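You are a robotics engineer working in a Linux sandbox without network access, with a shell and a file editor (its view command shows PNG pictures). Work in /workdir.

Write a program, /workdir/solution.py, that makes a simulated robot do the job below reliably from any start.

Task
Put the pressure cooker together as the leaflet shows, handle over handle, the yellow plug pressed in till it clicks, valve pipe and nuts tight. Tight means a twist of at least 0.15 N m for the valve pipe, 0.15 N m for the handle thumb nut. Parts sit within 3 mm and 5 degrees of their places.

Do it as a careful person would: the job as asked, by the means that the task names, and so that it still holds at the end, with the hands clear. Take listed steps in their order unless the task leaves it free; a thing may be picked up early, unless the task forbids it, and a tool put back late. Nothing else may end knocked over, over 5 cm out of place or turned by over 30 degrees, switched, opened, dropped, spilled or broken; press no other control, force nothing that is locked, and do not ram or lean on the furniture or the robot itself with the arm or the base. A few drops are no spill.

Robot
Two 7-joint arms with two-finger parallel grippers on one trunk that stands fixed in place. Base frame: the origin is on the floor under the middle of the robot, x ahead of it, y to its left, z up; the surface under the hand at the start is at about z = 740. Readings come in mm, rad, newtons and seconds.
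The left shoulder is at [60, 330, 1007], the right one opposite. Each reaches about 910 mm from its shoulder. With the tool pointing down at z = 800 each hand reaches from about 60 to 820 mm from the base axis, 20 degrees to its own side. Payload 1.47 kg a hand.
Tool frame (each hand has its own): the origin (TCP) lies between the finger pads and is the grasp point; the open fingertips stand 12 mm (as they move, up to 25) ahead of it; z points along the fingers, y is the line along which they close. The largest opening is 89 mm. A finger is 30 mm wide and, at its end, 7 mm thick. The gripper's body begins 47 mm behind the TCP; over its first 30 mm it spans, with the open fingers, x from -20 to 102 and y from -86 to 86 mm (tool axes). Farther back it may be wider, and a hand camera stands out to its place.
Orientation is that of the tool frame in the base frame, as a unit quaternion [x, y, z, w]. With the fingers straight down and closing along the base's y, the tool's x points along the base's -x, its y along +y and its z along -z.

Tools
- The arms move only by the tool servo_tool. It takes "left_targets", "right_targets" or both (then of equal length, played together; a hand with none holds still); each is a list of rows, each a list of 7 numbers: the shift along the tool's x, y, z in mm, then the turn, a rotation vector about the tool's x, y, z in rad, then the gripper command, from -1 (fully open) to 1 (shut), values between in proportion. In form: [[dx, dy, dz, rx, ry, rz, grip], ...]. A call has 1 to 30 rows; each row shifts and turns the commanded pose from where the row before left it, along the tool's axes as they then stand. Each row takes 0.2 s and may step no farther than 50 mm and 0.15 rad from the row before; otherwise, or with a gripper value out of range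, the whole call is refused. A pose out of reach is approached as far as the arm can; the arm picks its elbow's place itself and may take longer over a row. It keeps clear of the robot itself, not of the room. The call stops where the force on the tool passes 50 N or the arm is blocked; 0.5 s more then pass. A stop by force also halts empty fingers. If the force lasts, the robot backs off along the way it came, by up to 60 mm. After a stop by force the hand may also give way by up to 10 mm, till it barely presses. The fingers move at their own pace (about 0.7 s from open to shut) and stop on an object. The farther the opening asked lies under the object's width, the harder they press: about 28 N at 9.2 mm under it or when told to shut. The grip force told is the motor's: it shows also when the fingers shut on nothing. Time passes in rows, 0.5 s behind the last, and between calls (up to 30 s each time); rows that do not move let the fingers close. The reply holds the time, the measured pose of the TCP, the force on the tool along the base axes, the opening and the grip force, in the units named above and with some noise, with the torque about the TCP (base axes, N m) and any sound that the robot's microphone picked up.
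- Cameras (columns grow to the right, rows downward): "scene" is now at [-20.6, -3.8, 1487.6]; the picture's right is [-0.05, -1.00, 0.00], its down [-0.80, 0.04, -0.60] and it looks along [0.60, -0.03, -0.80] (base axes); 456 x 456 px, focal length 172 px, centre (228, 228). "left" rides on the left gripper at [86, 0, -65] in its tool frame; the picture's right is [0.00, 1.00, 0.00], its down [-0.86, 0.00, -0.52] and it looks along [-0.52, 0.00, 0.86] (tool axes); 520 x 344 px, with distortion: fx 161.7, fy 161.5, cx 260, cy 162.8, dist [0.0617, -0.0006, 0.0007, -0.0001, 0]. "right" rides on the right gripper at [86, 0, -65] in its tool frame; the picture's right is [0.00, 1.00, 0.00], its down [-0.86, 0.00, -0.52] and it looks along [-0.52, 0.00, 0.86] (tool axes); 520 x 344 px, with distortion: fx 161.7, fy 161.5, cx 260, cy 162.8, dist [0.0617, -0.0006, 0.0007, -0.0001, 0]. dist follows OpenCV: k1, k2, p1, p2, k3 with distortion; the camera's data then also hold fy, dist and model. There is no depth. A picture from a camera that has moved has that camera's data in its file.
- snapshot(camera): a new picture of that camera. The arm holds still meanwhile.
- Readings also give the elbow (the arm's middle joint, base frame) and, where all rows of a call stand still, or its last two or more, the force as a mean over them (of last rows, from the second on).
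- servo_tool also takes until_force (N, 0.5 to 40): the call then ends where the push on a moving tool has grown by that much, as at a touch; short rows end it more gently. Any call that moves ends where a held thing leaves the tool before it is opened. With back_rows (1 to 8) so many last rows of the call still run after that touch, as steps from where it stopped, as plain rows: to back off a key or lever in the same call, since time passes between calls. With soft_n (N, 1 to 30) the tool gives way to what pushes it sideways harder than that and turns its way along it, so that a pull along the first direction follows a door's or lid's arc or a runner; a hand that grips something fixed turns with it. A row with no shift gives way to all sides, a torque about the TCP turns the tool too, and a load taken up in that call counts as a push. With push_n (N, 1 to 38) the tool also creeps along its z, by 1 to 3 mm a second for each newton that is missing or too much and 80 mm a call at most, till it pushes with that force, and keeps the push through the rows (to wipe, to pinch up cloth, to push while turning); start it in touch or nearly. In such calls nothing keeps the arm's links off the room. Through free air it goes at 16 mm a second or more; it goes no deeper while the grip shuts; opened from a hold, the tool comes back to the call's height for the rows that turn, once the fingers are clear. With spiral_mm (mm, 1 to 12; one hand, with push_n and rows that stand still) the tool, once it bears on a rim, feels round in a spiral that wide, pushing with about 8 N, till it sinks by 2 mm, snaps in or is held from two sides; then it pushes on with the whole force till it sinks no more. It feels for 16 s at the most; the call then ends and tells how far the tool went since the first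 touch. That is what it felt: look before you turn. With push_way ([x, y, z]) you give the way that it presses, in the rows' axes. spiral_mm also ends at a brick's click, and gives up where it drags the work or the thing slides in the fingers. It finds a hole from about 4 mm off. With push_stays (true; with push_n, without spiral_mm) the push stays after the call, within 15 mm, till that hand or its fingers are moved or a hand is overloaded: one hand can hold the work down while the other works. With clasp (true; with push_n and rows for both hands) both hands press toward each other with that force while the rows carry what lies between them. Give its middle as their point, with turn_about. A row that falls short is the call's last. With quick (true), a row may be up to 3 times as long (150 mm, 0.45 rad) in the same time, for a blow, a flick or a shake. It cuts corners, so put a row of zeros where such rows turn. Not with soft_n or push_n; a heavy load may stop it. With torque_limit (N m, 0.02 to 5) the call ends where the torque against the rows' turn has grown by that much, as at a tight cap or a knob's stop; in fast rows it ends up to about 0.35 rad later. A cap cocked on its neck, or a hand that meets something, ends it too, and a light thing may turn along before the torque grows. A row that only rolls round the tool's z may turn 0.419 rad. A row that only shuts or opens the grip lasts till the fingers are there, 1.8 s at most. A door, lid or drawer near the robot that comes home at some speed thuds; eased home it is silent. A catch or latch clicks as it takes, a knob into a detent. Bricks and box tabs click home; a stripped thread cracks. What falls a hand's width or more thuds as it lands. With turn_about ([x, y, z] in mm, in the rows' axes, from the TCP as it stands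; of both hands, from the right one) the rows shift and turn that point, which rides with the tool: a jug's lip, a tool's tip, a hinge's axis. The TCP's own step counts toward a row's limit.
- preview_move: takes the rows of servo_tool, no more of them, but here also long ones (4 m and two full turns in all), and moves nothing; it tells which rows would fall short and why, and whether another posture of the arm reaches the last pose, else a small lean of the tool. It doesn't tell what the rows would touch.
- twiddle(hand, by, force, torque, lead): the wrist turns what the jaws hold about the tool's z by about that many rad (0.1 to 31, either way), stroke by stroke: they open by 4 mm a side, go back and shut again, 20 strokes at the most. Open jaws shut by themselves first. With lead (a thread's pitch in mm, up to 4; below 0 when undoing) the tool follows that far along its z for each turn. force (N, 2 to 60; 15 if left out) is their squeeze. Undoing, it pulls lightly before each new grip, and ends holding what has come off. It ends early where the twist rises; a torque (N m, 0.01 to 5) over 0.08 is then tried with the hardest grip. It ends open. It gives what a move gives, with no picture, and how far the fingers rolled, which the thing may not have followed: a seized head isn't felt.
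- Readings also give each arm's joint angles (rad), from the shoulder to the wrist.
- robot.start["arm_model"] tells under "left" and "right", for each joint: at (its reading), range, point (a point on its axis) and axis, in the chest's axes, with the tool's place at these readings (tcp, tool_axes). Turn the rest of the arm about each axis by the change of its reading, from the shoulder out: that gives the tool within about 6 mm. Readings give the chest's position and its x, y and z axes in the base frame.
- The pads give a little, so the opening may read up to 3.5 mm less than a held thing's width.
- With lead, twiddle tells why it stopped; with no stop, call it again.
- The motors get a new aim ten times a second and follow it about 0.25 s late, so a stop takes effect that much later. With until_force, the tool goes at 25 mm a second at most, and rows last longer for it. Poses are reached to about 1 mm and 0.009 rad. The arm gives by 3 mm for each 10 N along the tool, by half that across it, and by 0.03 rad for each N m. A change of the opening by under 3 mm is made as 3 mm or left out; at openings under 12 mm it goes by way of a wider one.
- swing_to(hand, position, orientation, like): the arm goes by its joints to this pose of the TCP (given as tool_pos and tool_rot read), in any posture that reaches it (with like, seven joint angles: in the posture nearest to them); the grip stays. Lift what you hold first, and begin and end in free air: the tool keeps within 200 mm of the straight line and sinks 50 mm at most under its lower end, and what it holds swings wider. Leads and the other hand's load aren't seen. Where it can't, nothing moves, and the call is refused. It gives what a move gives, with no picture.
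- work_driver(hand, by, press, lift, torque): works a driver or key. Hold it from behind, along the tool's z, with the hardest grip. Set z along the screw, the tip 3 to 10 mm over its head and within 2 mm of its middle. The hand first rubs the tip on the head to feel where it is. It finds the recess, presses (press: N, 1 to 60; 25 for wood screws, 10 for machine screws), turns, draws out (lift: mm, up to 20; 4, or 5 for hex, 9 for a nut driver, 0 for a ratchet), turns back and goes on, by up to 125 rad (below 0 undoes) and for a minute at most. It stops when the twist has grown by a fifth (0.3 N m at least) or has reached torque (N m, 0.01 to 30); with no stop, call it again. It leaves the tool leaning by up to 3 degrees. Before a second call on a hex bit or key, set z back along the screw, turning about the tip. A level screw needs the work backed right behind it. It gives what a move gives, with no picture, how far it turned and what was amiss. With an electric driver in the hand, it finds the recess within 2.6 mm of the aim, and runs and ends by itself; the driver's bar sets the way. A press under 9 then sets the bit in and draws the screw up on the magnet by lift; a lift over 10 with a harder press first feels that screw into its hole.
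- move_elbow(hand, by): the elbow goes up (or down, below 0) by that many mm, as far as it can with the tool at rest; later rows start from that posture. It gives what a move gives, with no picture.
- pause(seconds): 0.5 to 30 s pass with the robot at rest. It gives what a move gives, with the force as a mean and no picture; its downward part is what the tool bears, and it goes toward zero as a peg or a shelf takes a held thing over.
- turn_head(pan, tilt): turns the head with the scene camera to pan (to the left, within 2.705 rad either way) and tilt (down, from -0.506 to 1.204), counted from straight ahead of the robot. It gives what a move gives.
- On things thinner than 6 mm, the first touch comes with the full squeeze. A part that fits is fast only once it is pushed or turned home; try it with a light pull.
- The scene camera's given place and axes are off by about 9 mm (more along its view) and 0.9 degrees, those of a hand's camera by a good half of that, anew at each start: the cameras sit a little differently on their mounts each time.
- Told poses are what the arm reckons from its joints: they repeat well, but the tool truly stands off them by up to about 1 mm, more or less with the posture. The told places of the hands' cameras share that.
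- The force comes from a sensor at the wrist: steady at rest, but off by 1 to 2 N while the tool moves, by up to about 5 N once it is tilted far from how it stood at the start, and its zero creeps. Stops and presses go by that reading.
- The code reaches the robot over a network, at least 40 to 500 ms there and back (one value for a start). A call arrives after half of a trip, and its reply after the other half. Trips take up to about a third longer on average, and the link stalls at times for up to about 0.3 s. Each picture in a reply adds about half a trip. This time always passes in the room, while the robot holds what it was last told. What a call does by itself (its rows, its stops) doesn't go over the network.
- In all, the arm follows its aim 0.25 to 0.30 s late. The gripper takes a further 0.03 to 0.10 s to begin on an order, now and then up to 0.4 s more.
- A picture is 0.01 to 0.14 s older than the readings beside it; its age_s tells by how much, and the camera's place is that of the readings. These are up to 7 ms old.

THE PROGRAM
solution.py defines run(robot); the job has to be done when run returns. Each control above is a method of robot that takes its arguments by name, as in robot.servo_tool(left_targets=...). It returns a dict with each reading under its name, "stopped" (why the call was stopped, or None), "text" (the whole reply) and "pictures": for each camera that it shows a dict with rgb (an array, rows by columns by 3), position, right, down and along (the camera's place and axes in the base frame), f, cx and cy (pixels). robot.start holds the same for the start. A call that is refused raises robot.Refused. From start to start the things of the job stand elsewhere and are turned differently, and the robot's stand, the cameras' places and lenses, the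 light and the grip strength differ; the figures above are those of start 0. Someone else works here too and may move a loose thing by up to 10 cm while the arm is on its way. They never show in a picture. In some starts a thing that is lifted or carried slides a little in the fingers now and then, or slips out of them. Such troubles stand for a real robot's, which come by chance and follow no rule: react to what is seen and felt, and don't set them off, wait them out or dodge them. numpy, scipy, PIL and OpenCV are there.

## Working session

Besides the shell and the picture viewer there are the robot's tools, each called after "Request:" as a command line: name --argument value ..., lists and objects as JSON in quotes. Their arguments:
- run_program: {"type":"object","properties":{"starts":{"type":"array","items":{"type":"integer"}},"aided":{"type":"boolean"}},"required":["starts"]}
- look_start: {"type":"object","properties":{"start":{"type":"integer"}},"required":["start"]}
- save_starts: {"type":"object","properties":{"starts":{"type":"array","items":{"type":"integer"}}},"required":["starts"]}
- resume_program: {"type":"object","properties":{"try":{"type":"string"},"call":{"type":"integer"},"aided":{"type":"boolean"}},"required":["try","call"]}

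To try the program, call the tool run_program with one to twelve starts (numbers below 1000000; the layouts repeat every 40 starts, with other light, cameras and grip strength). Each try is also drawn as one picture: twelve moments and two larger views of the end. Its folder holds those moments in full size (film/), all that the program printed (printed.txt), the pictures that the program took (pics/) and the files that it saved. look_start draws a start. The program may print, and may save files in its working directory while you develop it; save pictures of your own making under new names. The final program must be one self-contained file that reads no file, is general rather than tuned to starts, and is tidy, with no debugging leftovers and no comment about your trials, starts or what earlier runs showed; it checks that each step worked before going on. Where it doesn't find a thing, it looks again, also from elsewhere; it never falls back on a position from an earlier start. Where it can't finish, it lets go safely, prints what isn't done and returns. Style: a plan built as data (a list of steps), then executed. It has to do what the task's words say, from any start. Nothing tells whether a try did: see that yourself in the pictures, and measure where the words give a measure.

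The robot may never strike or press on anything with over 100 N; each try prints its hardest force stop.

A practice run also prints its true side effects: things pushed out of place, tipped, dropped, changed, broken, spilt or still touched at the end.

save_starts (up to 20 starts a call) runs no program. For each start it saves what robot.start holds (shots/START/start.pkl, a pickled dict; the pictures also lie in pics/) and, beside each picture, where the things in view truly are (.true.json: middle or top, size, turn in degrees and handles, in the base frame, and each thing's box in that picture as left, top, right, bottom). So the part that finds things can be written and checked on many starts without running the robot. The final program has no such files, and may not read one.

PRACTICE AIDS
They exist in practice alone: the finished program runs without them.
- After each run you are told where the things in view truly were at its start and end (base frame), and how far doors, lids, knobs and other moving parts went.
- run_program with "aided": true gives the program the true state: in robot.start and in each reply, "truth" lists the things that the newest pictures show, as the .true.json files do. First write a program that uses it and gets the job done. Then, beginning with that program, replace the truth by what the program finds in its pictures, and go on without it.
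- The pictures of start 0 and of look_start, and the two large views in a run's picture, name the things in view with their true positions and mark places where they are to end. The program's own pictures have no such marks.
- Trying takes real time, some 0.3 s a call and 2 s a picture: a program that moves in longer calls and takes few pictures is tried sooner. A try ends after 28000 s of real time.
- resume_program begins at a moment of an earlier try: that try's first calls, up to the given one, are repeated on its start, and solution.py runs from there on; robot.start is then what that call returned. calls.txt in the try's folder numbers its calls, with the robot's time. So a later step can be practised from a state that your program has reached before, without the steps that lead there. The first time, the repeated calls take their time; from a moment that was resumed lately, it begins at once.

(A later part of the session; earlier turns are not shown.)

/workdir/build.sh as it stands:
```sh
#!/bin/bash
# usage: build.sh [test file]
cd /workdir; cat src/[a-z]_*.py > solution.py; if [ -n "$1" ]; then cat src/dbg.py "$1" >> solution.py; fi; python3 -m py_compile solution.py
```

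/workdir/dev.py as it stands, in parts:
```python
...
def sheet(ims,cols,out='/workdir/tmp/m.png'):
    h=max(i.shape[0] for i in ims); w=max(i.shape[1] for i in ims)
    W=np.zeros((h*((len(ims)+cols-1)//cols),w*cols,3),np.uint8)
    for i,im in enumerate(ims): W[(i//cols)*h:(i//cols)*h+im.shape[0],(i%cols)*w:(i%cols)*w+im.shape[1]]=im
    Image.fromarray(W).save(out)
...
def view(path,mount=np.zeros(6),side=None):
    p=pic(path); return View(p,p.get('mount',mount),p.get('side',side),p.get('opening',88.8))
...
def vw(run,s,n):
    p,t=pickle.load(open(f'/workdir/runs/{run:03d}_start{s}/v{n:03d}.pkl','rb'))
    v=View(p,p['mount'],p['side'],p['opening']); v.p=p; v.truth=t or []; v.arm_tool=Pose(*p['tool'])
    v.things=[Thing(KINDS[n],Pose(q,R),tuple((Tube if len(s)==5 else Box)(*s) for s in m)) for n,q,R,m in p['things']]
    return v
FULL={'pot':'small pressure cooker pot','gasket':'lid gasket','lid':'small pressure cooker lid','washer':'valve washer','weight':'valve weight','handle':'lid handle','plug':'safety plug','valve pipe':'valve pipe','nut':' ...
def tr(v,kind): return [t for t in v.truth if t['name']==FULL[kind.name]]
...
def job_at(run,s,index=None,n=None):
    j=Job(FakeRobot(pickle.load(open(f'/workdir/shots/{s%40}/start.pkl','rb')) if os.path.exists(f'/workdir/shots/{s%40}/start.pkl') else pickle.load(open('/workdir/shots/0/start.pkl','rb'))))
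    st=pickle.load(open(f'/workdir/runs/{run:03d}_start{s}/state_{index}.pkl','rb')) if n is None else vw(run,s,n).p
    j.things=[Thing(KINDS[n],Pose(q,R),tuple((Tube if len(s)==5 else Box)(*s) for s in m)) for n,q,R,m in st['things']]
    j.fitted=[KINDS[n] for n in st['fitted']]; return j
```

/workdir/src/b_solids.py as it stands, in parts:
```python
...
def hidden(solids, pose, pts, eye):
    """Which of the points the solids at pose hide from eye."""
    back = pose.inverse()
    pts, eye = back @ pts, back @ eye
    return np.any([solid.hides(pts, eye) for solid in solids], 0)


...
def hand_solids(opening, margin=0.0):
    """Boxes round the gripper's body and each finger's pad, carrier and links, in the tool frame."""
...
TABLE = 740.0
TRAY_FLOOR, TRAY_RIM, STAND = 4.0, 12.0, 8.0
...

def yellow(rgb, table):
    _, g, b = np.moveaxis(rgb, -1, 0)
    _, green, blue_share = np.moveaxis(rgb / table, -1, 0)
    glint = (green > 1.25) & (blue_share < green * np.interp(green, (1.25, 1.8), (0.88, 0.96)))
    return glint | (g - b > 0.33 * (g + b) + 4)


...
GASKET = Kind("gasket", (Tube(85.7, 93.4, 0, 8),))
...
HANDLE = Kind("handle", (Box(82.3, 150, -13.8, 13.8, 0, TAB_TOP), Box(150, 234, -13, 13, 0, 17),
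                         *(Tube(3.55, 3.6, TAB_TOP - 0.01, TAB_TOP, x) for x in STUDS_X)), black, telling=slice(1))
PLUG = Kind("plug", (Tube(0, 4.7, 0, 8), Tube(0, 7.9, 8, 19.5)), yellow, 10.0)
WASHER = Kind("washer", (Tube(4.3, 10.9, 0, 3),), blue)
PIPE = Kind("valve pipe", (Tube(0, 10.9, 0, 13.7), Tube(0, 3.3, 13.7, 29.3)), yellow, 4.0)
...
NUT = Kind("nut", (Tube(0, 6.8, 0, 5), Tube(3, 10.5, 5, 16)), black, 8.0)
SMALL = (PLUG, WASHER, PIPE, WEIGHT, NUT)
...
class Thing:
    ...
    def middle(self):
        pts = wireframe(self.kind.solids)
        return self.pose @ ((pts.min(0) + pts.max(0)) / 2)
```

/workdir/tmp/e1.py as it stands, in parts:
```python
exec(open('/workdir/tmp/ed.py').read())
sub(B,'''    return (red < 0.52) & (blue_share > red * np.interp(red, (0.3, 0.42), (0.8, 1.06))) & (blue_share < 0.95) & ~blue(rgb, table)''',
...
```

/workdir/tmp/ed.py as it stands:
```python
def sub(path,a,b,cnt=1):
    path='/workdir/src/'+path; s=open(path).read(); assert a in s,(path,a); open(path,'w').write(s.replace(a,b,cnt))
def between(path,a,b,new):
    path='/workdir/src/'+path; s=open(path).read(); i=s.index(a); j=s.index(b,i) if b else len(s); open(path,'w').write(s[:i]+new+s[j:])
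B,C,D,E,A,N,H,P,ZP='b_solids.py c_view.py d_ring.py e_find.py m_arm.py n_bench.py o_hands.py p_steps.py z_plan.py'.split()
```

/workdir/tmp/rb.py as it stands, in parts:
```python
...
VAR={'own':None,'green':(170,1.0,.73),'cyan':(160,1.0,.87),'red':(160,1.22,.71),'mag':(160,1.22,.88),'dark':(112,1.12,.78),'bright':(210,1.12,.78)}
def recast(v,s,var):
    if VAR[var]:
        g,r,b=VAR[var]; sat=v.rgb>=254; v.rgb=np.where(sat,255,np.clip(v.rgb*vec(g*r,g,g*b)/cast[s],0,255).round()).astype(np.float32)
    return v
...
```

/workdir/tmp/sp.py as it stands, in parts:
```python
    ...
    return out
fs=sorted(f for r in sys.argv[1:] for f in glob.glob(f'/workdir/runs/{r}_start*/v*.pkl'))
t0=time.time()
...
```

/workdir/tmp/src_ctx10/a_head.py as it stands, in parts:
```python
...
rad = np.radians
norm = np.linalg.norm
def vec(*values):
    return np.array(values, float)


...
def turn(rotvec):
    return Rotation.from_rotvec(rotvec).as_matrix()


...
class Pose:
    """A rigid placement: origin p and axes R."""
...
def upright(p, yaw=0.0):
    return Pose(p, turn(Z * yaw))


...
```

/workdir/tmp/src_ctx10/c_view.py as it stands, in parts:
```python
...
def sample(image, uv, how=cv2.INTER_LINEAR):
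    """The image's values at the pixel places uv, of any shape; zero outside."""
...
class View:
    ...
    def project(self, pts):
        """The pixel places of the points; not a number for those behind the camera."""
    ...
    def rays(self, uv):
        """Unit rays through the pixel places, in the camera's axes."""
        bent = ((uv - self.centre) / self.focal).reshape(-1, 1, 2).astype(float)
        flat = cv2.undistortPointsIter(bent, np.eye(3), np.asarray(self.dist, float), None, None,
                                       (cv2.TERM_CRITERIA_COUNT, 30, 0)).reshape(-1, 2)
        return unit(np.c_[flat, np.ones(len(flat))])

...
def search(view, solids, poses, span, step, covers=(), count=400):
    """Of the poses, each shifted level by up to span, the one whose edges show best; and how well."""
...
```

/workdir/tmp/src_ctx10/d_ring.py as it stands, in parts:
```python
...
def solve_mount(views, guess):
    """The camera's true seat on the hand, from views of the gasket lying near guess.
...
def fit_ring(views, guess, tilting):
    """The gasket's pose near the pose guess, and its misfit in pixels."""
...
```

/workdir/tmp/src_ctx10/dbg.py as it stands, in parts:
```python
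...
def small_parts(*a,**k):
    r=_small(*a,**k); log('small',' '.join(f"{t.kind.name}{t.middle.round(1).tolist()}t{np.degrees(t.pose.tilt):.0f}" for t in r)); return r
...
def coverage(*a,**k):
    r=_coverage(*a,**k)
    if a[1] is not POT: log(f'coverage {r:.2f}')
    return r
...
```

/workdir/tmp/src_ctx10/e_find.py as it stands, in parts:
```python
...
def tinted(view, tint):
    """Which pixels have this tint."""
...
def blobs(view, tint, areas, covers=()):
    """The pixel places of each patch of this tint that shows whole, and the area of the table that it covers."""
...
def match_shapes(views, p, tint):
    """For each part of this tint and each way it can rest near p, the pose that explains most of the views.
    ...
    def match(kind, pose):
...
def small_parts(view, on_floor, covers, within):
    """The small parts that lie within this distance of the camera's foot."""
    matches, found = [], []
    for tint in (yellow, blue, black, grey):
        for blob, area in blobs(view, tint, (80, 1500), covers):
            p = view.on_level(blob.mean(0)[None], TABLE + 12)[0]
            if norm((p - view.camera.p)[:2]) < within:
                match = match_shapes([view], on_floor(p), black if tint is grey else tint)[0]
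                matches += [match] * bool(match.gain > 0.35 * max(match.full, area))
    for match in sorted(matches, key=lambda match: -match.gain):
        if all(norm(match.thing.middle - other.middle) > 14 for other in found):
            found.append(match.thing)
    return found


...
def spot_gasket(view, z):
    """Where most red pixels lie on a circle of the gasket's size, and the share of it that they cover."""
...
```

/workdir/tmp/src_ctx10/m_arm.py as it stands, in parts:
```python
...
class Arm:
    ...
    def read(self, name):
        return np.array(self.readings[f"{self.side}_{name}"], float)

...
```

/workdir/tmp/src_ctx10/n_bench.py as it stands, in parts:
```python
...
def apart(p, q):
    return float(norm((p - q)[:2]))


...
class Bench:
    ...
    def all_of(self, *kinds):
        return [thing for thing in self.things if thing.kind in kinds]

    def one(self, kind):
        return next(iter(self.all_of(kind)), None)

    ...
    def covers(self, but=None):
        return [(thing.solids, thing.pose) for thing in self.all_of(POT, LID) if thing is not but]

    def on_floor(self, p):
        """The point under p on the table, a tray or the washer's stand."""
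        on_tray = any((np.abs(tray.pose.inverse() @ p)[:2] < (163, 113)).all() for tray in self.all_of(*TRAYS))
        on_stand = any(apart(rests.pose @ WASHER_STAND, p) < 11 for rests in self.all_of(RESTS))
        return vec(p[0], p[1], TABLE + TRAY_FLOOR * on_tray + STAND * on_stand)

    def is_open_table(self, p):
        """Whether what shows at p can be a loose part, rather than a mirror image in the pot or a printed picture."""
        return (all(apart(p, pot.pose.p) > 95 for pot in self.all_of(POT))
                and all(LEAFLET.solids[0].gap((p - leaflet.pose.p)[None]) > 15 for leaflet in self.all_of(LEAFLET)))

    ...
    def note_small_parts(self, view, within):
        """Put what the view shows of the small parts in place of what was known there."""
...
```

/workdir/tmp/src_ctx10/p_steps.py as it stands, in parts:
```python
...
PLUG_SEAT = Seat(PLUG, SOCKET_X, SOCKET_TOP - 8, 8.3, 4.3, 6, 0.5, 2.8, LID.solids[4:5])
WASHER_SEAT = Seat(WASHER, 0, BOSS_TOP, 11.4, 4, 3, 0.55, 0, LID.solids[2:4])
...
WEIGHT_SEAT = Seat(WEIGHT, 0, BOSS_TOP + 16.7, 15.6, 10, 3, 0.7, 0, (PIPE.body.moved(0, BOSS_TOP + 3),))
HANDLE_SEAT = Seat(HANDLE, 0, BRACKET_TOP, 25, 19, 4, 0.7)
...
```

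```bash
cd /workdir && sed -n '135,218p' src/e_find.py; sed -n '1,40p' src/d_ring.py; cat > tmp/y2.py <<'E'
exec(open('tmp/rb.py').read().split("if __name__")[0])
ims=[]
for var in ('own','bright'):
  for n in (36,37):
    v=recast(vw(62,87,n),87,var); t=tr(v,PIPE)[0]; uv=v.project(vec(*t['centre'])[None])[0].astype(int)
    c=v.rgb[uv[1]-40:uv[1]+40,uv[0]-40:uv[0]+40].astype(np.uint8); m=tinted(v,yellow)[uv[1]-40:uv[1]+40,uv[0]-40:uv[0]+40]
    ims.append(cv2.resize(np.vstack([c,np.dstack([m*255]*3).astype(np.uint8)]),None,fx=3,fy=3,interpolation=0))
sheet(ims,4)
E
python3 tmp/y2.py
```

```text
def spot_gasket(view, z):
    """Where most red pixels lie on a circle of the gasket's size, and the share of it that they cover."""
    ground = view.ground(z + 6)
    red = ground[in_work_area(ground) & (redness(view.rgb) > 0.25)][:, :2]
    if len(red) < 50:
        return None, 0.0
    rim = circle(np.zeros(3), 89.5)[0][:, :2]
    centres = (red[::1 + len(red) // 400, None] + rim).reshape(-1, 2)
    votes, xs, ys = np.histogram2d(*centres.T, [np.arange(a, b, 4) for a, b in zip(*WORK_AREA)])
    i, j = np.unravel_index(cv2.GaussianBlur(votes, (0, 0), 1).argmax(), votes.shape)
    centre = vec(xs[i] + 2, ys[j] + 2, z)
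    return Pose(centre), float(np.mean(norm(rim[:, None] + centre[:2] - red, axis=-1).min(1) < 6))


def on_axis(solids):
    return tuple(solid for solid in solids if isinstance(solid, Tube) and not solid.x)


def spot_turn(view, thing, pose, covers=(), bias=0.0):
    """The pose turned about its axis so that what is off the thing's axis shows best, and how well it does.

    bias is the score by which a far turn has to beat those near the present one.
    """
    boxes = tuple(solid for solid in thing.solids if isinstance(solid, Box))
    rods = [tuple(solid for solid in thing.solids if isinstance(solid, Tube) and side * solid.x > 0)
            for side in (-1, 1)]
    covers = [(on_axis(thing.solids), pose), *covers]
    scores = score_turns(view, boxes, pose, covers)
    if all(rods):
        scores = scores / 2 + sum(score_turns(view, group, pose, covers) for group in rods) / 4
    if thing.kind.tint:
        scores *= [[0.3 + 0.7 * coverage(view, thing.kind, pose @ upright(np.zeros(3), angle))]
                   for angle in TURNS.mean(1)]
    choice = np.argmax(scores + bias * (np.abs(TURNS) < 0.14))
    return pose @ upright(np.zeros(3), TURNS.flat[choice]), float(scores.flat[choice])


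def spot_round(view, kind, z, covers=()):
    """The pose of the pot or lid whose rim and handle show best, and how well."""
    rim = kind.solids[:2]
    places = [Pose((x, y, z)) for x in np.arange(480, 861, 95.0) for y in np.arange(-240, 561, 100.0)]
    pose, score = search(view, rim, places, 50, 3, covers, 60)
    return spot_turn(view, Thing(kind, pose), search(view, rim, [pose], 4, 1, covers)[0], covers)[0], score


def spot_tilt(views, lid):
    """The pose of a lid that may lie askew near where it was, and the share of its edges that show there."""
    rim, level = on_axis(lid.solids), upright(lid.pose.p, lid.pose.yaw)
    starts = [level] + [level @ Pose(Z * 40 * tilt, turn(toward(way) * tilt))
                        for tilt in (0.1, 0.2, 0.3) for way in degrees(0, 315, 45)]
    starts = [search(views[-1], rim, [start], 45, 3, count=120)[0] for start in starts]
    fits = [fit(views, rim, start, LOOSE * (np.arange(6) < 5), (4, 2.5, 1.5)) for start in starts]
    pose = max(fits, key=lambda found: found[1])[0]
    pose = max((spot_turn(view, lid, pose, bias=0.06) for view in views), key=lambda found: found[1])[0]
    return fit(views, lid.solids, pose, LOOSE)


def spot_handle(view, on_floor, covers=()):
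    """The pose of the long black bar, with its holes where they show, and how well it fits."""
    best = (None, 0.0)
    for blob, _ in blobs(view, black, (2000, 9000), covers):
        pts = view.on_level(blob.astype(float), on_floor(view.on_level(blob.mean(0)[None], TABLE + 12)[0])[2] + 12)
        along = np.linalg.svd(pts - pts.mean(0), full_matrices=False)[2][0]
        ends = np.percentile((pts - pts.mean(0)) @ along, (0.5, 99.5))
        middle = pts.mean(0) + along * ends.mean() - Z * 12
        if abs(np.ptp(ends) - 152) > 60:
            continue
        ways = []
        for way in (along, -along):
            poses = [upright(middle, heading(way) + yaw) @ Pose(-158 * X) for yaw in degrees(-12, 12, 2)]
            pose = search(view, HANDLE.solids, poses, 30, 1.5, covers, 150)[0]
            pose, share = fit([view], HANDLE.solids, pose, LEVEL_TURNED, covers=covers, pivot=X * 158)
            holes, plain = (sample(view.rgb, view.project(pose @ np.array([(x, 0, TAB_TOP - 1) for x in xs])))
                            for xs in (STUDS_X, (108, 122)))
            ways.append((norm(holes - plain, axis=1).sum(), pose, share))
        best = max(best, max(ways, key=lambda way: way[0])[1:], key=lambda found: found[1])
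    return best


def spot_tray(view, kind, near, span, covers):
    """The pose of the tray whose middle lies within span of near."""
    poses = [upright((near[0], near[1], TABLE), yaw) for yaw in degrees(-24, 24, 2)]
    pose = search(view, kind.solids, poses, span, min(4, span / 6), covers, 70)[0]
    return fit([view], kind.solids, pose, LEVEL_TURNED, covers=covers)[0]


# ---------------------------------------------------------------- the gasket as a gauge

def redness(rgb):
    r, g, b = np.moveaxis(rgb, -1, 0)
    return (r - g - np.maximum(g - b, 0)) / (r + 12)


def ring_rim(view, guess):
    """Rays, in the camera's axes, through the outer rim of the red ring that lies near guess."""
    red = (redness(cv2.GaussianBlur(view.rgb, (0, 0), 0.7)) > 0.2).astype(np.uint8)
    contours = [c[::2, 0] for c in cv2.findContours(red, cv2.RETR_LIST, cv2.CHAIN_APPROX_NONE)[0] if len(c) > 40]
    if not contours:
        return np.zeros((0, 3))
    uv = np.concatenate(contours).astype(float)
    soft = cv2.GaussianBlur(red.astype(np.float32), (0, 0), 1.2)
    normals = -unit(np.stack([sample(cv2.Sobel(soft, -1, *axis), uv) for axis in ((1, 0), (0, 1))], 1))
    offsets, strength = view.snap(uv + 0.7 * normals, normals, 1.5)
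    uv += (offsets[:, None] + 0.7) * normals
    here, beyond = (view.on_level(uv + k * normals, guess[2] + 6) for k in (0, 1))
    radial = (here - guess) * (1, 1, 0)
    good = ((np.abs(norm(radial, axis=1) - 93) < 22) & ((unit(beyond - here) * unit(radial)).sum(1) > 0.3)
            & (strength > 8) & view.shows(here) & view.shows(here + 6 * unit(radial)))
    return view.rays(uv[good])


def rim_gaps(camera, rays, ring):
    """By how many pixels each ray misses the outer rim of the gasket at pose ring."""
    corner, local = 2.0, ring.inverse() @ camera
    ways = rays @ local.R.T
    sink = np.minimum(ways[:, 2:], -0.02)
    low, high = (norm((local.p + ways * (z - local.p[2]) / sink)[:, :2], axis=1) for z in (corner, 8 - corner))
    gap = (np.minimum(low, high) - (93.55 - corner)) / np.hypot(1, (high - low) / (8 - 2 * corner)) - corner
    return gap * 160 * sink[:, 0] / (4 - local.p[2])


def solve_mount(views, guess):
    """The camera's true seat on the hand, from views of the gasket lying near guess.
```

View /workdir/tmp/m.png

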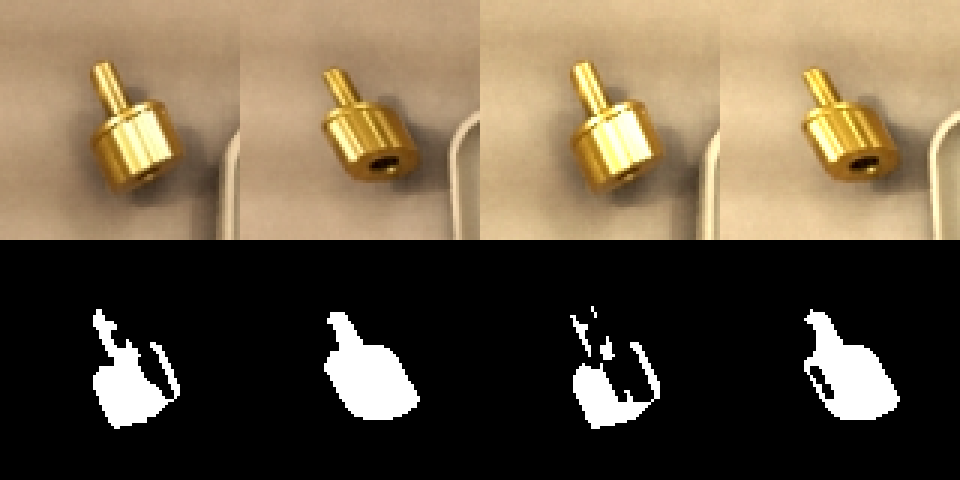

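```bash
cd /workdir && python3 - <<'E'
exec(open('tmp/ed.py').read())
sub(B,"""def yellow(rgb, table):
    _, g, b""","""def yellow(rgb, table):
    \"\"\"Yellow plastic, or brass with its glints.\"\"\"
    _, g, b""")
sub(B,"""    return glint | (g - b > 0.33 * (g + b) + 4)
""","""    mask = glint | (g - b > 0.33 * (g + b) + 4)
    between = cv2.morphologyEx(mask.astype(np.uint8), cv2.MORPH_CLOSE, np.ones((13, 13))) > 0
    return mask | between & (g > min(1.25 * table[1], 235))
""")
E
time timeout 575 python3 tmp/rb.py plug,pipe 1 own,green,mag,bright,dark,cyan
```

```text
own {'ok': 84} spurious 1 err [0.66 1.53 2.1 ] []
green {'ok': 84} spurious 1 err [0.68 1.55 2.11] []
mag {'ok': 84} spurious 1 err [0.65 1.4  2.1 ] []
bright {'ok': 84} spurious 1 err [0.65 1.47 2.11] []
dark {'ok': 84} spurious 1 err [0.65 1.53 2.09] []
cyan {'ok': 84} spurious 1 err [0.67 1.37 2.09] []
real	6m22.685s
user	12m22.506s
sys	0m6.574s
```

```bash
cd /workdir && cat > tmp/rs.py <<'E'
exec(open('tmp/rb.py').read().split("if __name__")[0])
import re
def surveys():
    out={}
    for d in sorted(glob.glob('runs/0[56]*_start*')):
        run=int(d[5:8]); s=int(d.split('start')[1])
        if not os.path.exists(d+'/state_3.pkl') or s not in cast: continue
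        T=open(d+'/log.txt').read().split('===== gauge the left camera')[1].split('=====')[0]
        if '> survey' in T: out[s]=(run,s,int(re.findall(r'look #(\d+)',T.split('> survey')[1])[0]))
    return list(out.values())
def sv(a):
    (run,s,n),var=a; j=job_at(run,s,n=n+3); notes=[]
    # gasket in the first survey and in a close view
    v=recast(vw(run,s,2),s,var); P,sh=spot_gasket(v,TABLE+TRAY_FLOOR+STAND); t=tr(v,GASKET)[0]
    if P is None or sh<.6 or apart(P.p,vec(*t['centre']))>15: notes.append('gasket')
    v0=vw(run,s,4); a,m0=fit_ring([v0],P,False); b,m=fit_ring([recast(vw(run,s,4),s,var)],P,False)
    if apart(a.p,b.p)>.3 or m>m0+.1: notes.append('ring')
    vs=[recast(vw(run,s,n+k),s,var) for k in (2,1)]
    j.things=[t for t in j.things if t.kind not in SMALL]
    for v in vs: j.note_small_parts(v,330)
    truth=[t for t in vs[1].truth if t['name'] in [FULL[k.name] for k in SMALL]]
    for t in truth:
        k=next(k for k in SMALL if FULL[k.name]==t['name'])
        if not any(apart(f.middle,vec(*t['centre']))<18 and f.kind.tint is k.tint for f in j.all_of(*SMALL)): notes.append('lost '+k.name)
    notes+=['spur '+f.kind.name for f in j.all_of(*SMALL) if all(apart(f.middle,vec(*t['centre']))>18 for t in truth)]
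    return var,(run,s,n),notes
if __name__=='__main__':
    cs=surveys()[::int(sys.argv[1])]; vs=sys.argv[2].split(',') if len(sys.argv)>2 else list(VAR); print(len(cs))
    R=Pool(2).map(sv,[(c,v) for v in vs for c in cs])
    for v in vs:
        r=[x for x in R if x[0]==v]; print(v,dict(Counter(n for x in r for n in x[2])),[x[1] for x in r if any('spur' not in n for n in x[2])][:6])
E
time timeout 575 python3 tmp/rs.py 2
```

```text
21
own {'lost plug': 2, 'lost nut': 3, 'lost valve pipe': 1} [(62, 24, 27), (62, 37, 27), (56, 11, 27), (58, 80, 27), (62, 116, 27)]
green {'lost nut': 3, 'ring': 4, 'lost valve pipe': 1, 'lost plug': 1} [(62, 37, 27), (56, 11, 27), (56, 2, 27), (56, 31, 27), (58, 80, 27), (58, 82, 27)]
cyan {'lost plug': 7, 'lost nut': 3, 'ring': 1, 'lost valve pipe': 1} [(62, 24, 27), (56, 33, 27), (62, 37, 27), (51, 39, 27), (56, 11, 27), (58, 110, 27)]
red {'lost washer': 2, 'ring': 2, 'lost nut': 3, 'lost valve pipe': 1, 'lost plug': 1} [(56, 12, 27), (62, 37, 27), (56, 11, 27), (58, 110, 27), (58, 80, 27), (62, 116, 27)]
mag {'ring': 8, 'lost plug': 7, 'lost nut': 3, 'lost valve pipe': 1} [(56, 12, 27), (62, 24, 27), (56, 33, 27), (62, 37, 27), (51, 39, 27), (56, 11, 27)]
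dark {'ring': 2, 'lost nut': 3, 'lost valve pipe': 1, 'lost plug': 1} [(62, 37, 27), (56, 11, 27), (58, 80, 27), (62, 116, 27)]
bright {'spur weight': 1, 'lost nut': 3, 'lost valve pipe': 1, 'lost plug': 1, 'ring': 1} [(62, 37, 27), (56, 11, 27), (58, 80, 27), (62, 116, 27)]
real	3m45.721s
user	7m9.026s
sys	0m2.972s
```

```bash
cd /workdir && cat > tmp/y2.py <<'E'
exec(open('tmp/rs.py').read().split("if __name__==")[0])
ims=[]
for run,s,n,var,kind in ((62,24,27,'own',PLUG),(56,33,27,'cyan',PLUG),(51,39,27,'cyan',PLUG),(56,12,27,'mag',PLUG),(56,12,27,'red',WASHER),(58,110,27,'red',WASHER),(62,37,27,'own',PLUG),(62,116,27,'own',PIPE)):
    v=recast(vw(run,s,n+1),s,var); t=tr(v,kind)[0]; c=vec(*t['centre']); uv=v.project(c[None])[0].astype(int).clip(14,None)
    m=match_shapes([v],job_at(run,s,n=n).on_floor(c),kind.tint)[0]
    bl=[round(a) for b,a in blobs(v,kind.tint,(5,1500)) if norm(b.mean(0)-uv)<8]
    print(s,var,kind.name,c,uv,'area',bl,'gain',round(m.gain),round(m.full),cv2.GaussianBlur(v.rgb,(0,0),.7)[uv[1],uv[0]].round(),'dist',round(apart(c,v.camera.p)))
    cr=v.rgb[uv[1]-14:uv[1]+14,uv[0]-14:uv[0]+14].astype(np.uint8); k=tinted(v,kind.tint)[uv[1]-14:uv[1]+14,uv[0]-14:uv[0]+14]
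    ims.append(cv2.resize(np.vstack([cr,np.dstack([k*255]*3).astype(np.uint8)]),None,fx=5,fy=5,interpolation=0))
sheet(ims,8)
E
python3 tmp/y2.py
```

```text
24 own plug [ 517. -242.  752.] [223 176] area [217] gain 88 268 [185. 159.  47.] dist 136
33 cyan plug [ 517. -306.  754.] [251 174] area [173] gain 24 251 [149. 137.  41.] dist 103
39 cyan plug [ 530. -409.  752.] [296 170] area [197] gain 58 266 [161. 144.  40.] dist 129
12 mag plug [ 534. -313.  752.] [258 165] area [207] gain 95 236 [170. 130.  56.] dist 79
12 red washer [ 686. -216.  753.] [213  95] area [90] gain 82 334 [ 86.  94. 103.] dist 122
110 red washer [ 690. -200.  753.] [200  97] area [114] gain 75 351 [106. 108. 107.] dist 142
37 own plug [ 547. -256.  752.] [229 160] area [276] gain 183 249 [179. 147.  29.] dist 95
116 own valve pipe [ 795. -298.  751.] [246  31] area [498] gain 342 578 [111.  83.  26.] dist 180
```

View /workdir/tmp/m.png

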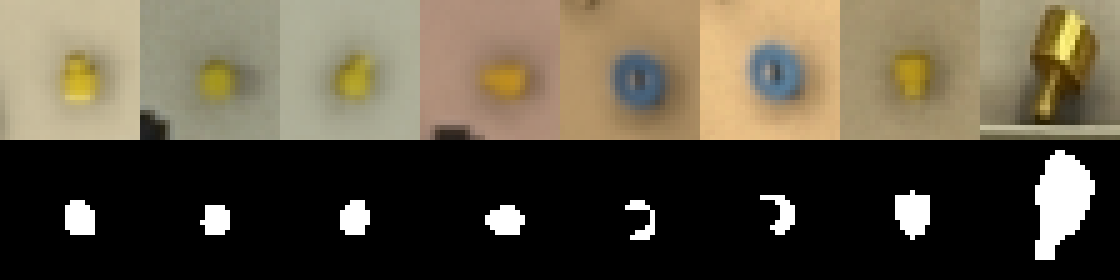

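```bash
cd /workdir && cat > tmp/y2.py <<'E'
exec(open('tmp/rs.py').read().split("if __name__==")[0])
rows=[]
for run,s,n in surveys():
    N=len(glob.glob(f'runs/{run:03d}_start{s}/v*.pkl')); F=[]
    for k in list(range(2,N,max(N//14,1))):
        v=vw(run,s,k)
        if v.p['side']!='right': continue
        uv=np.stack(np.meshgrid(np.arange(0,520,4.),np.arange(180,344,4.)),-1).reshape(-1,2)
        pts=v.camera@(v.rays(uv)*300)
        m=hidden(hand_solids(v.p['opening'],-1.0),v.tool,pts,v.camera.p)
        px=sample(v.rgb,uv[m]); px=px[px[:,1]<np.percentile(px[:,1],70)]; f=px.mean(0)
        b=v.rgb[338:,220:300].reshape(-1,3).mean(0)
        F.append((f[1],f[0]/f[1],f[2]/f[1],b[1],b[0]/b[1],b[2]/b[1]))
    F=np.array(F); c=cast[s]; rows.append((c[0]/c[1],c[2]/c[1],*F[0],*F.std(0)))
A=np.array(rows); np.set_printoptions(precision=3)
print('mean',A.mean(0)); print('std',A.std(0))
for i,j in ((0,3),(1,4),(0,6),(1,7)): print(i,j,np.corrcoef(A[:,i],A[:,j])[0,1].round(2),'residual',(A[:,i]/A[:,j]).std()/(A[:,i]/A[:,j]).mean(),'raw',A[:,i].std()/A[:,i].mean())
for run,s,n,kind in ((62,37,27,PLUG),(62,116,27,PIPE),(56,11,27,NUT),(58,80,27,NUT),(62,37,27,NUT),(62,116,27,NUT)):
    j=job_at(run,s,n=n+3); v=vw(run,s,n+1); print(s,[t['centre'] for t in tr(v,kind)],[(f.kind.name,f.middle.round().tolist(),j.is_open_table(f.middle)) for f in small_parts(v,j.on_floor,j.covers(),330) if f.kind.tint is kind.tint or apart(f.middle,vec(*tr(v,kind)[0]['centre']))<40])
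E
python3 tmp/y2.py
```

```text
mean [  1.122   0.781  54.804   1.086   0.856 182.393   1.02    0.953   7.958   0.024   0.025  21.547   0.023   0.033]
std [ 0.032  0.028 10.643  0.041  0.039 40.464  0.034  0.04   3.297  0.007  0.007  6.414  0.016  0.034]
0 3 0.95 residual 0.014209234 raw 0.028474584
1 4 0.89 residual 0.020783132 raw 0.035942104
0 6 0.89 residual 0.014810302 raw 0.028474584
1 7 0.84 residual 0.02386435 raw 0.035942104
37 [[547.0, -256.0, 752.0]] [('plug', [685.0, -319.0, 754.0], True), ('plug', [549.0, -256.0, 754.0], True)]
116 [[795.0, -298.0, 751.0]] [('valve pipe', [793.0, -298.0, 751.0], True), ('plug', [540.0, -247.0, 754.0], True)]
11 [[464.0, -335.0, 752.0], [501.0, -247.0, 752.0]] [('weight', [626.0, -285.0, 756.0], True), ('nut', [464.0, -338.0, 754.0], True), ('nut', [501.0, -247.0, 752.0], True)]
80 [[463.0, -350.0, 752.0], [518.0, -444.0, 752.0]] [('nut', [621.0, -369.0, 754.0], True), ('nut', [516.0, -445.0, 754.0], True)]
37 [[474.0, -290.0, 752.0], [542.0, -323.0, 752.0]] [('weight', [625.0, -285.0, 756.0], True), ('nut', [542.0, -323.0, 752.0], True)]
116 [[464.0, -287.0, 752.0], [510.0, -345.0, 752.0]] [('weight', [624.0, -285.0, 756.0], True), ('nut', [508.0, -345.0, 752.0], True)]
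```

```bash
cd /workdir && python3 - <<'E'
exec(open('tmp/ed.py').read())
sub(E,'''    """The small parts that lie within this distance of the camera's foot."""
    matches, found = [], []
    for tint in (yellow, blue, black, grey):
        for blob, area in blobs(view, tint, (80, 1500), covers):
''','''    """The small parts that lie within this distance of the camera's foot. From afar, colour counts more than shape."""
    matches, found = [], []
    for tint in (yellow, blue, black, grey):
        size, share = (50, -0.1) if tint in (yellow, blue) and view.camera.p[2] > TABLE + 300 else (80, 0.35)
        for blob, area in blobs(view, tint, (size, 1500), covers):
''')
sub(E,"match.gain > 0.35 * max(match.full, area)","match.gain > share * max(match.full, area)")
E
sed -i 's/for k in (2,1)\]/for k in (0,2,1)]/; s/vs\[1\].truth/vs[2].truth/' tmp/rs.py; time timeout 575 python3 tmp/rs.py 1 own,green,cyan,red,mag
```

```text
41
own {'spur weight': 23, 'spur nut': 1, 'lost nut': 5, 'lost weight': 2, 'lost valve pipe': 2, 'lost plug': 2} [(62, 37, 27), (56, 5, 27), (56, 11, 27), (62, 13, 27), (56, 36, 27), (62, 115, 27)]
green {'spur weight': 21, 'ring': 12, 'spur nut': 1, 'lost nut': 5, 'lost weight': 2, 'lost valve pipe': 2, 'lost plug': 2} [(62, 20, 27), (51, 25, 27), (56, 32, 27), (62, 37, 27), (56, 38, 27), (56, 5, 27)]
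cyan {'spur weight': 18, 'ring': 5, 'spur nut': 1, 'lost nut': 5, 'lost weight': 2, 'lost valve pipe': 2, 'lost plug': 2} [(62, 20, 27), (56, 32, 27), (62, 37, 27), (56, 38, 27), (56, 5, 27), (56, 11, 27)]
red {'spur weight': 24, 'spur nut': 1, 'ring': 5, 'lost nut': 5, 'lost weight': 2, 'lost valve pipe': 2, 'lost plug': 2, 'lost washer': 1} [(56, 32, 27), (62, 37, 27), (56, 38, 27), (56, 5, 27), (56, 11, 27), (62, 13, 27)]
mag {'ring': 23, 'spur weight': 22, 'spur nut': 1, 'lost nut': 5, 'lost weight': 2, 'lost valve pipe': 2, 'lost plug': 2} [(56, 12, 27), (62, 20, 27), (56, 32, 27), (56, 33, 27), (62, 37, 27), (56, 38, 27)]
real	5m37.265s
user	10m51.171s
sys	0m6.596s
```

```bash
cd /workdir && cat > tmp/y2.py <<'E'
exec(open('tmp/rs.py').read().split("if __name__==")[0])
def det(c):
    run,s,n=c; j=job_at(run,s,n=n+3); vs=[vw(run,s,n+k) for k in (0,2,1)]; j.things=[t for t in j.things if t.kind not in SMALL]
    for v in vs: j.note_small_parts(v,330)
    truth=[t for t in vs[2].truth if t['name'] in [FULL[k.name] for k in SMALL]]; out=[]
    for t in truth:
        k=next(k for k in SMALL if FULL[k.name]==t['name'])
        if not any(apart(f.middle,vec(*t['centre']))<18 and f.kind.tint is k.tint for f in j.all_of(*SMALL)): out.append(('lost',s,k.name,t['centre'],vs[2].project(vec(*t['centre'])[None])[0].round().tolist(),[f.kind.name for f in j.all_of(*SMALL) if apart(f.middle,vec(*t['centre']))<25]))
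    out+=[('spur',s,(f.middle-j.one(HANDLE).middle).round()[:2].tolist(),f.middle.round()[:2].tolist()) for f in j.all_of(*SMALL) if all(apart(f.middle,vec(*t['centre']))>18 for t in truth)]
    return out
def ga(a):
    (run,s,n),var=a; vs=[recast(vw(run,s,k),s,var) for k in range(4,9)]
    for v in vs: v.camera=v.told
    c=vec(*tr(vs[0],GASKET)[0]['centre'])-Z*4
    m,r,f=solve_mount(vs,c); return apart(r,c),f,*m[:3]
if __name__=='__main__':
    P=Pool(2); S=surveys(); R=sum(P.map(det,S),[])
    for r in R:
        if r[0]=='lost': print(r)
    print([r[1:] for r in R if r[0]=='spur'][:8])
    base=None
    for var in VAR:
        A=np.array(P.map(ga,[(c,var) for c in S[::2]])); base=A if base is None else base
        print(var,'ring err',np.percentile(A[:,0],[50,100]),'misfit',np.percentile(A[:,1],[50,100]),'mount change',np.abs(A-base)[:,2:].max(0))
E
time timeout 575 python3 tmp/y2.py
```

```text
('lost', 37, 'nut', [474.0, -290.0, 752.0], [245.0, 191.0], [])
('lost', 5, 'weight', [498.0, -299.0, 757.0], [249.0, 180.0], [])
('lost', 11, 'valve pipe', [829.0, -345.0, 751.0], [277.0, 14.0], [])
('lost', 13, 'weight', [498.0, -371.0, 757.0], [280.0, 184.0], [])
('lost', 36, 'nut', [464.0, -287.0, 752.0], [244.0, 196.0], [])
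('lost', 115, 'nut', [472.0, -292.0, 752.0], [247.0, 193.0], [])
('lost', 80, 'plug', [513.0, -365.0, 754.0], [277.0, 174.0], [])
('lost', 80, 'nut', [463.0, -350.0, 752.0], [270.0, 194.0], [])
('lost', 116, 'nut', [464.0, -287.0, 752.0], [245.0, 195.0], [])
('lost', 91, 'valve pipe', [829.0, -345.0, 751.0], [272.0, 14.0], [])
('lost', 98, 'plug', [491.0, -383.0, 752.0], [289.0, 186.0], [])
[(12, [183.0, 109.0], [660.0, 490.0]), (12, [274.0, 33.0], [750.0, 414.0]), (20, [146.0, -130.0], [625.0, 267.0]), (20, [-2.0, -682.0], [477.0, -285.0]), (29, [135.0, -130.0], [686.0, 301.0]), (29, [67.0, -23.0], [617.0, 408.0]), (11, [69.0, -8.0], [565.0, 366.0]), (11, [273.0, -4.0], [770.0, 370.0])]
own ring err [0.71 1.76] misfit [0.12 0.16] mount change [0. 0. 0.]
green ring err [0.72 1.75] misfit [0.13 0.19] mount change [0.12 0.12 0.18]
cyan ring err [0.71 1.76] misfit [0.13 0.16] mount change [0.08 0.07 0.11]
red ring err [0.71 1.76] misfit [0.13 0.16] mount change [0.12 0.05 0.09]
mag ring err [0.71 1.76] misfit [0.13 0.15] mount change [0.34 0.17 0.33]
dark ring err [0.71 1.76] misfit [0.13 0.16] mount change [0.06 0.06 0.05]
bright ring err [0.71 1.76] misfit [0.13 0.16] mount change [0.05 0.05 0.04]
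real	1m18.294s
user	2m17.131s
sys	0m1.498s
```

```bash
cd /workdir && cat > tmp/y2.py <<'E'
exec(open('tmp/rs.py').read().split("if __name__==")[0])
SE={s.kind.name:s for s in (PLUG_SEAT,WASHER_SEAT,WEIGHT_SEAT,HANDLE_SEAT)}
def P_(l):
    m=re.search(r'(\[.*?\]) y(\S+) t(\d+)',l); return upright(vec(*eval(m[1])),rad(float(m[2])))@Pose(np.zeros(3),turn(Y*rad(float(m[3]))))
def go(d):
    run=int(d[5:8]); s=int(d.split('start')[1]); L=open(d+'/log.txt').read().split('\n'); out=[]
    for i,l in enumerate(L):
        kind=None
        if '< bears' in l and 'coverage' in L[i-1]:
            seat=SE[[x for x in L[:i] if '> bears' in x][-1].split('seat ')[1]]; kind=seat.kind
            pose=P_(L[i-2])@Pose((seat.x,0,seat.z)); tag='bears '+kind.name+' '+l.split()[-1]
        elif '> take' in l:
            k=[k for k in SMALL if f' {k.name} [' in l]; c=[x for x in L[i:i+6] if 'coverage' in x]
            if k and c and float(c[0].split()[-1])>.5: kind=k[0]; pose=P_(l); tag='take '+kind.name; i=L.index(c[0],i)
        if kind:
            n=int(re.findall(r'look #(\d+)','\n'.join(L[:i]))[-1])
            out.append((tag,[coverage(recast(vw(run,s,n),s,var),kind,pose) for var in VAR]))
    return out
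if __name__=='__main__':
    R=sum(Pool(2).map(go,[d for r in ('051','056','058','059') for d in glob.glob(f'runs/{r}_start*')]),[]); print(list(VAR))
    for tag in sorted({t for t,_ in R}):
        A=np.array([a for t,a in R if t==tag]); print(tag,len(A),'min',A.min(0),'max' if 'False' in tag else '<.5',A.max(0) if 'False' in tag else (A<.5).sum(0))
E
time timeout 575 python3 tmp/y2.py
```

```text
['own', 'green', 'cyan', 'red', 'mag', 'dark', 'bright']
bears handle False 1 min [0.14 0.13 0.14 0.14 0.14 0.13 0.14] max [0.14 0.13 0.14 0.14 0.14 0.13 0.14]
bears handle True 44 min [0.9 0.9 0.9 0.9 0.9 0.9 0.9] <.5 [0 0 0 0 0 0 0]
bears plug True 46 min [0.68 0.71 0.68 0.71 0.67 0.68 0.68] <.5 [0 0 0 0 0 0 0]
bears washer True 46 min [0.84 0.87 0.95 0.67 0.86 0.82 0.85] <.5 [0 0 0 0 0 0 0]
bears weight True 76 min [0.95 0.95 0.95 0.95 0.95 0.95 0.95] <.5 [0 0 0 0 0 0 0]
take nut 104 min [0.68 0.69 0.69 0.68 0.68 0.68 0.68] <.5 [0 0 0 0 0 0 0]
take plug 61 min [0.84 0.88 0.79 0.89 0.79 0.83 0.85] <.5 [0 0 0 0 0 0 0]
take valve pipe 52 min [0.79 0.81 0.74 0.83 0.73 0.76 0.8 ] <.5 [0 0 0 0 0 0 0]
take washer 46 min [0.81 0.85 0.96 0.73 0.85 0.81 0.84] <.5 [0 0 0 0 0 0 0]
take weight 53 min [0.79 0.79 0.79 0.79 0.79 0.79 0.79] <.5 [0 0 0 0 0 0 0]
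real	5m15.963s
user	9m31.980s
sys	0m25.913s
```

```bash
cd /workdir && ./build.sh && awk 'length>120' solution.py | wc -l; python3 -m pyflakes solution.py 2>&1 | head -3; cat > tmp/endv.py <<'E'
import sys,glob,cv2,numpy as np,json
ims=[]
for d in sorted(glob.glob(f'/workdir/runs/{sys.argv[1]}_start*')):
    f=sorted(glob.glob(d+'/pics/*_right.png'),key=lambda f:int(f.split('/')[-1].split('_')[0]))[-1]
    im=cv2.imread(f)[10:190,70:450]; ims.append(cv2.putText(im.copy(),d.split('start')[1],(5,20),0,.6,(0,0,255),2))
ims+=[0*ims[0]]*(-len(ims)%4)
cv2.imwrite('/workdir/tmp/m.png',np.vstack([np.hstack(ims[i:i+4]) for i in range(0,len(ims),4)]))
E
python3 tmp/endv.py 064
```

```text
0
python3.13: No module named pyflakes
```

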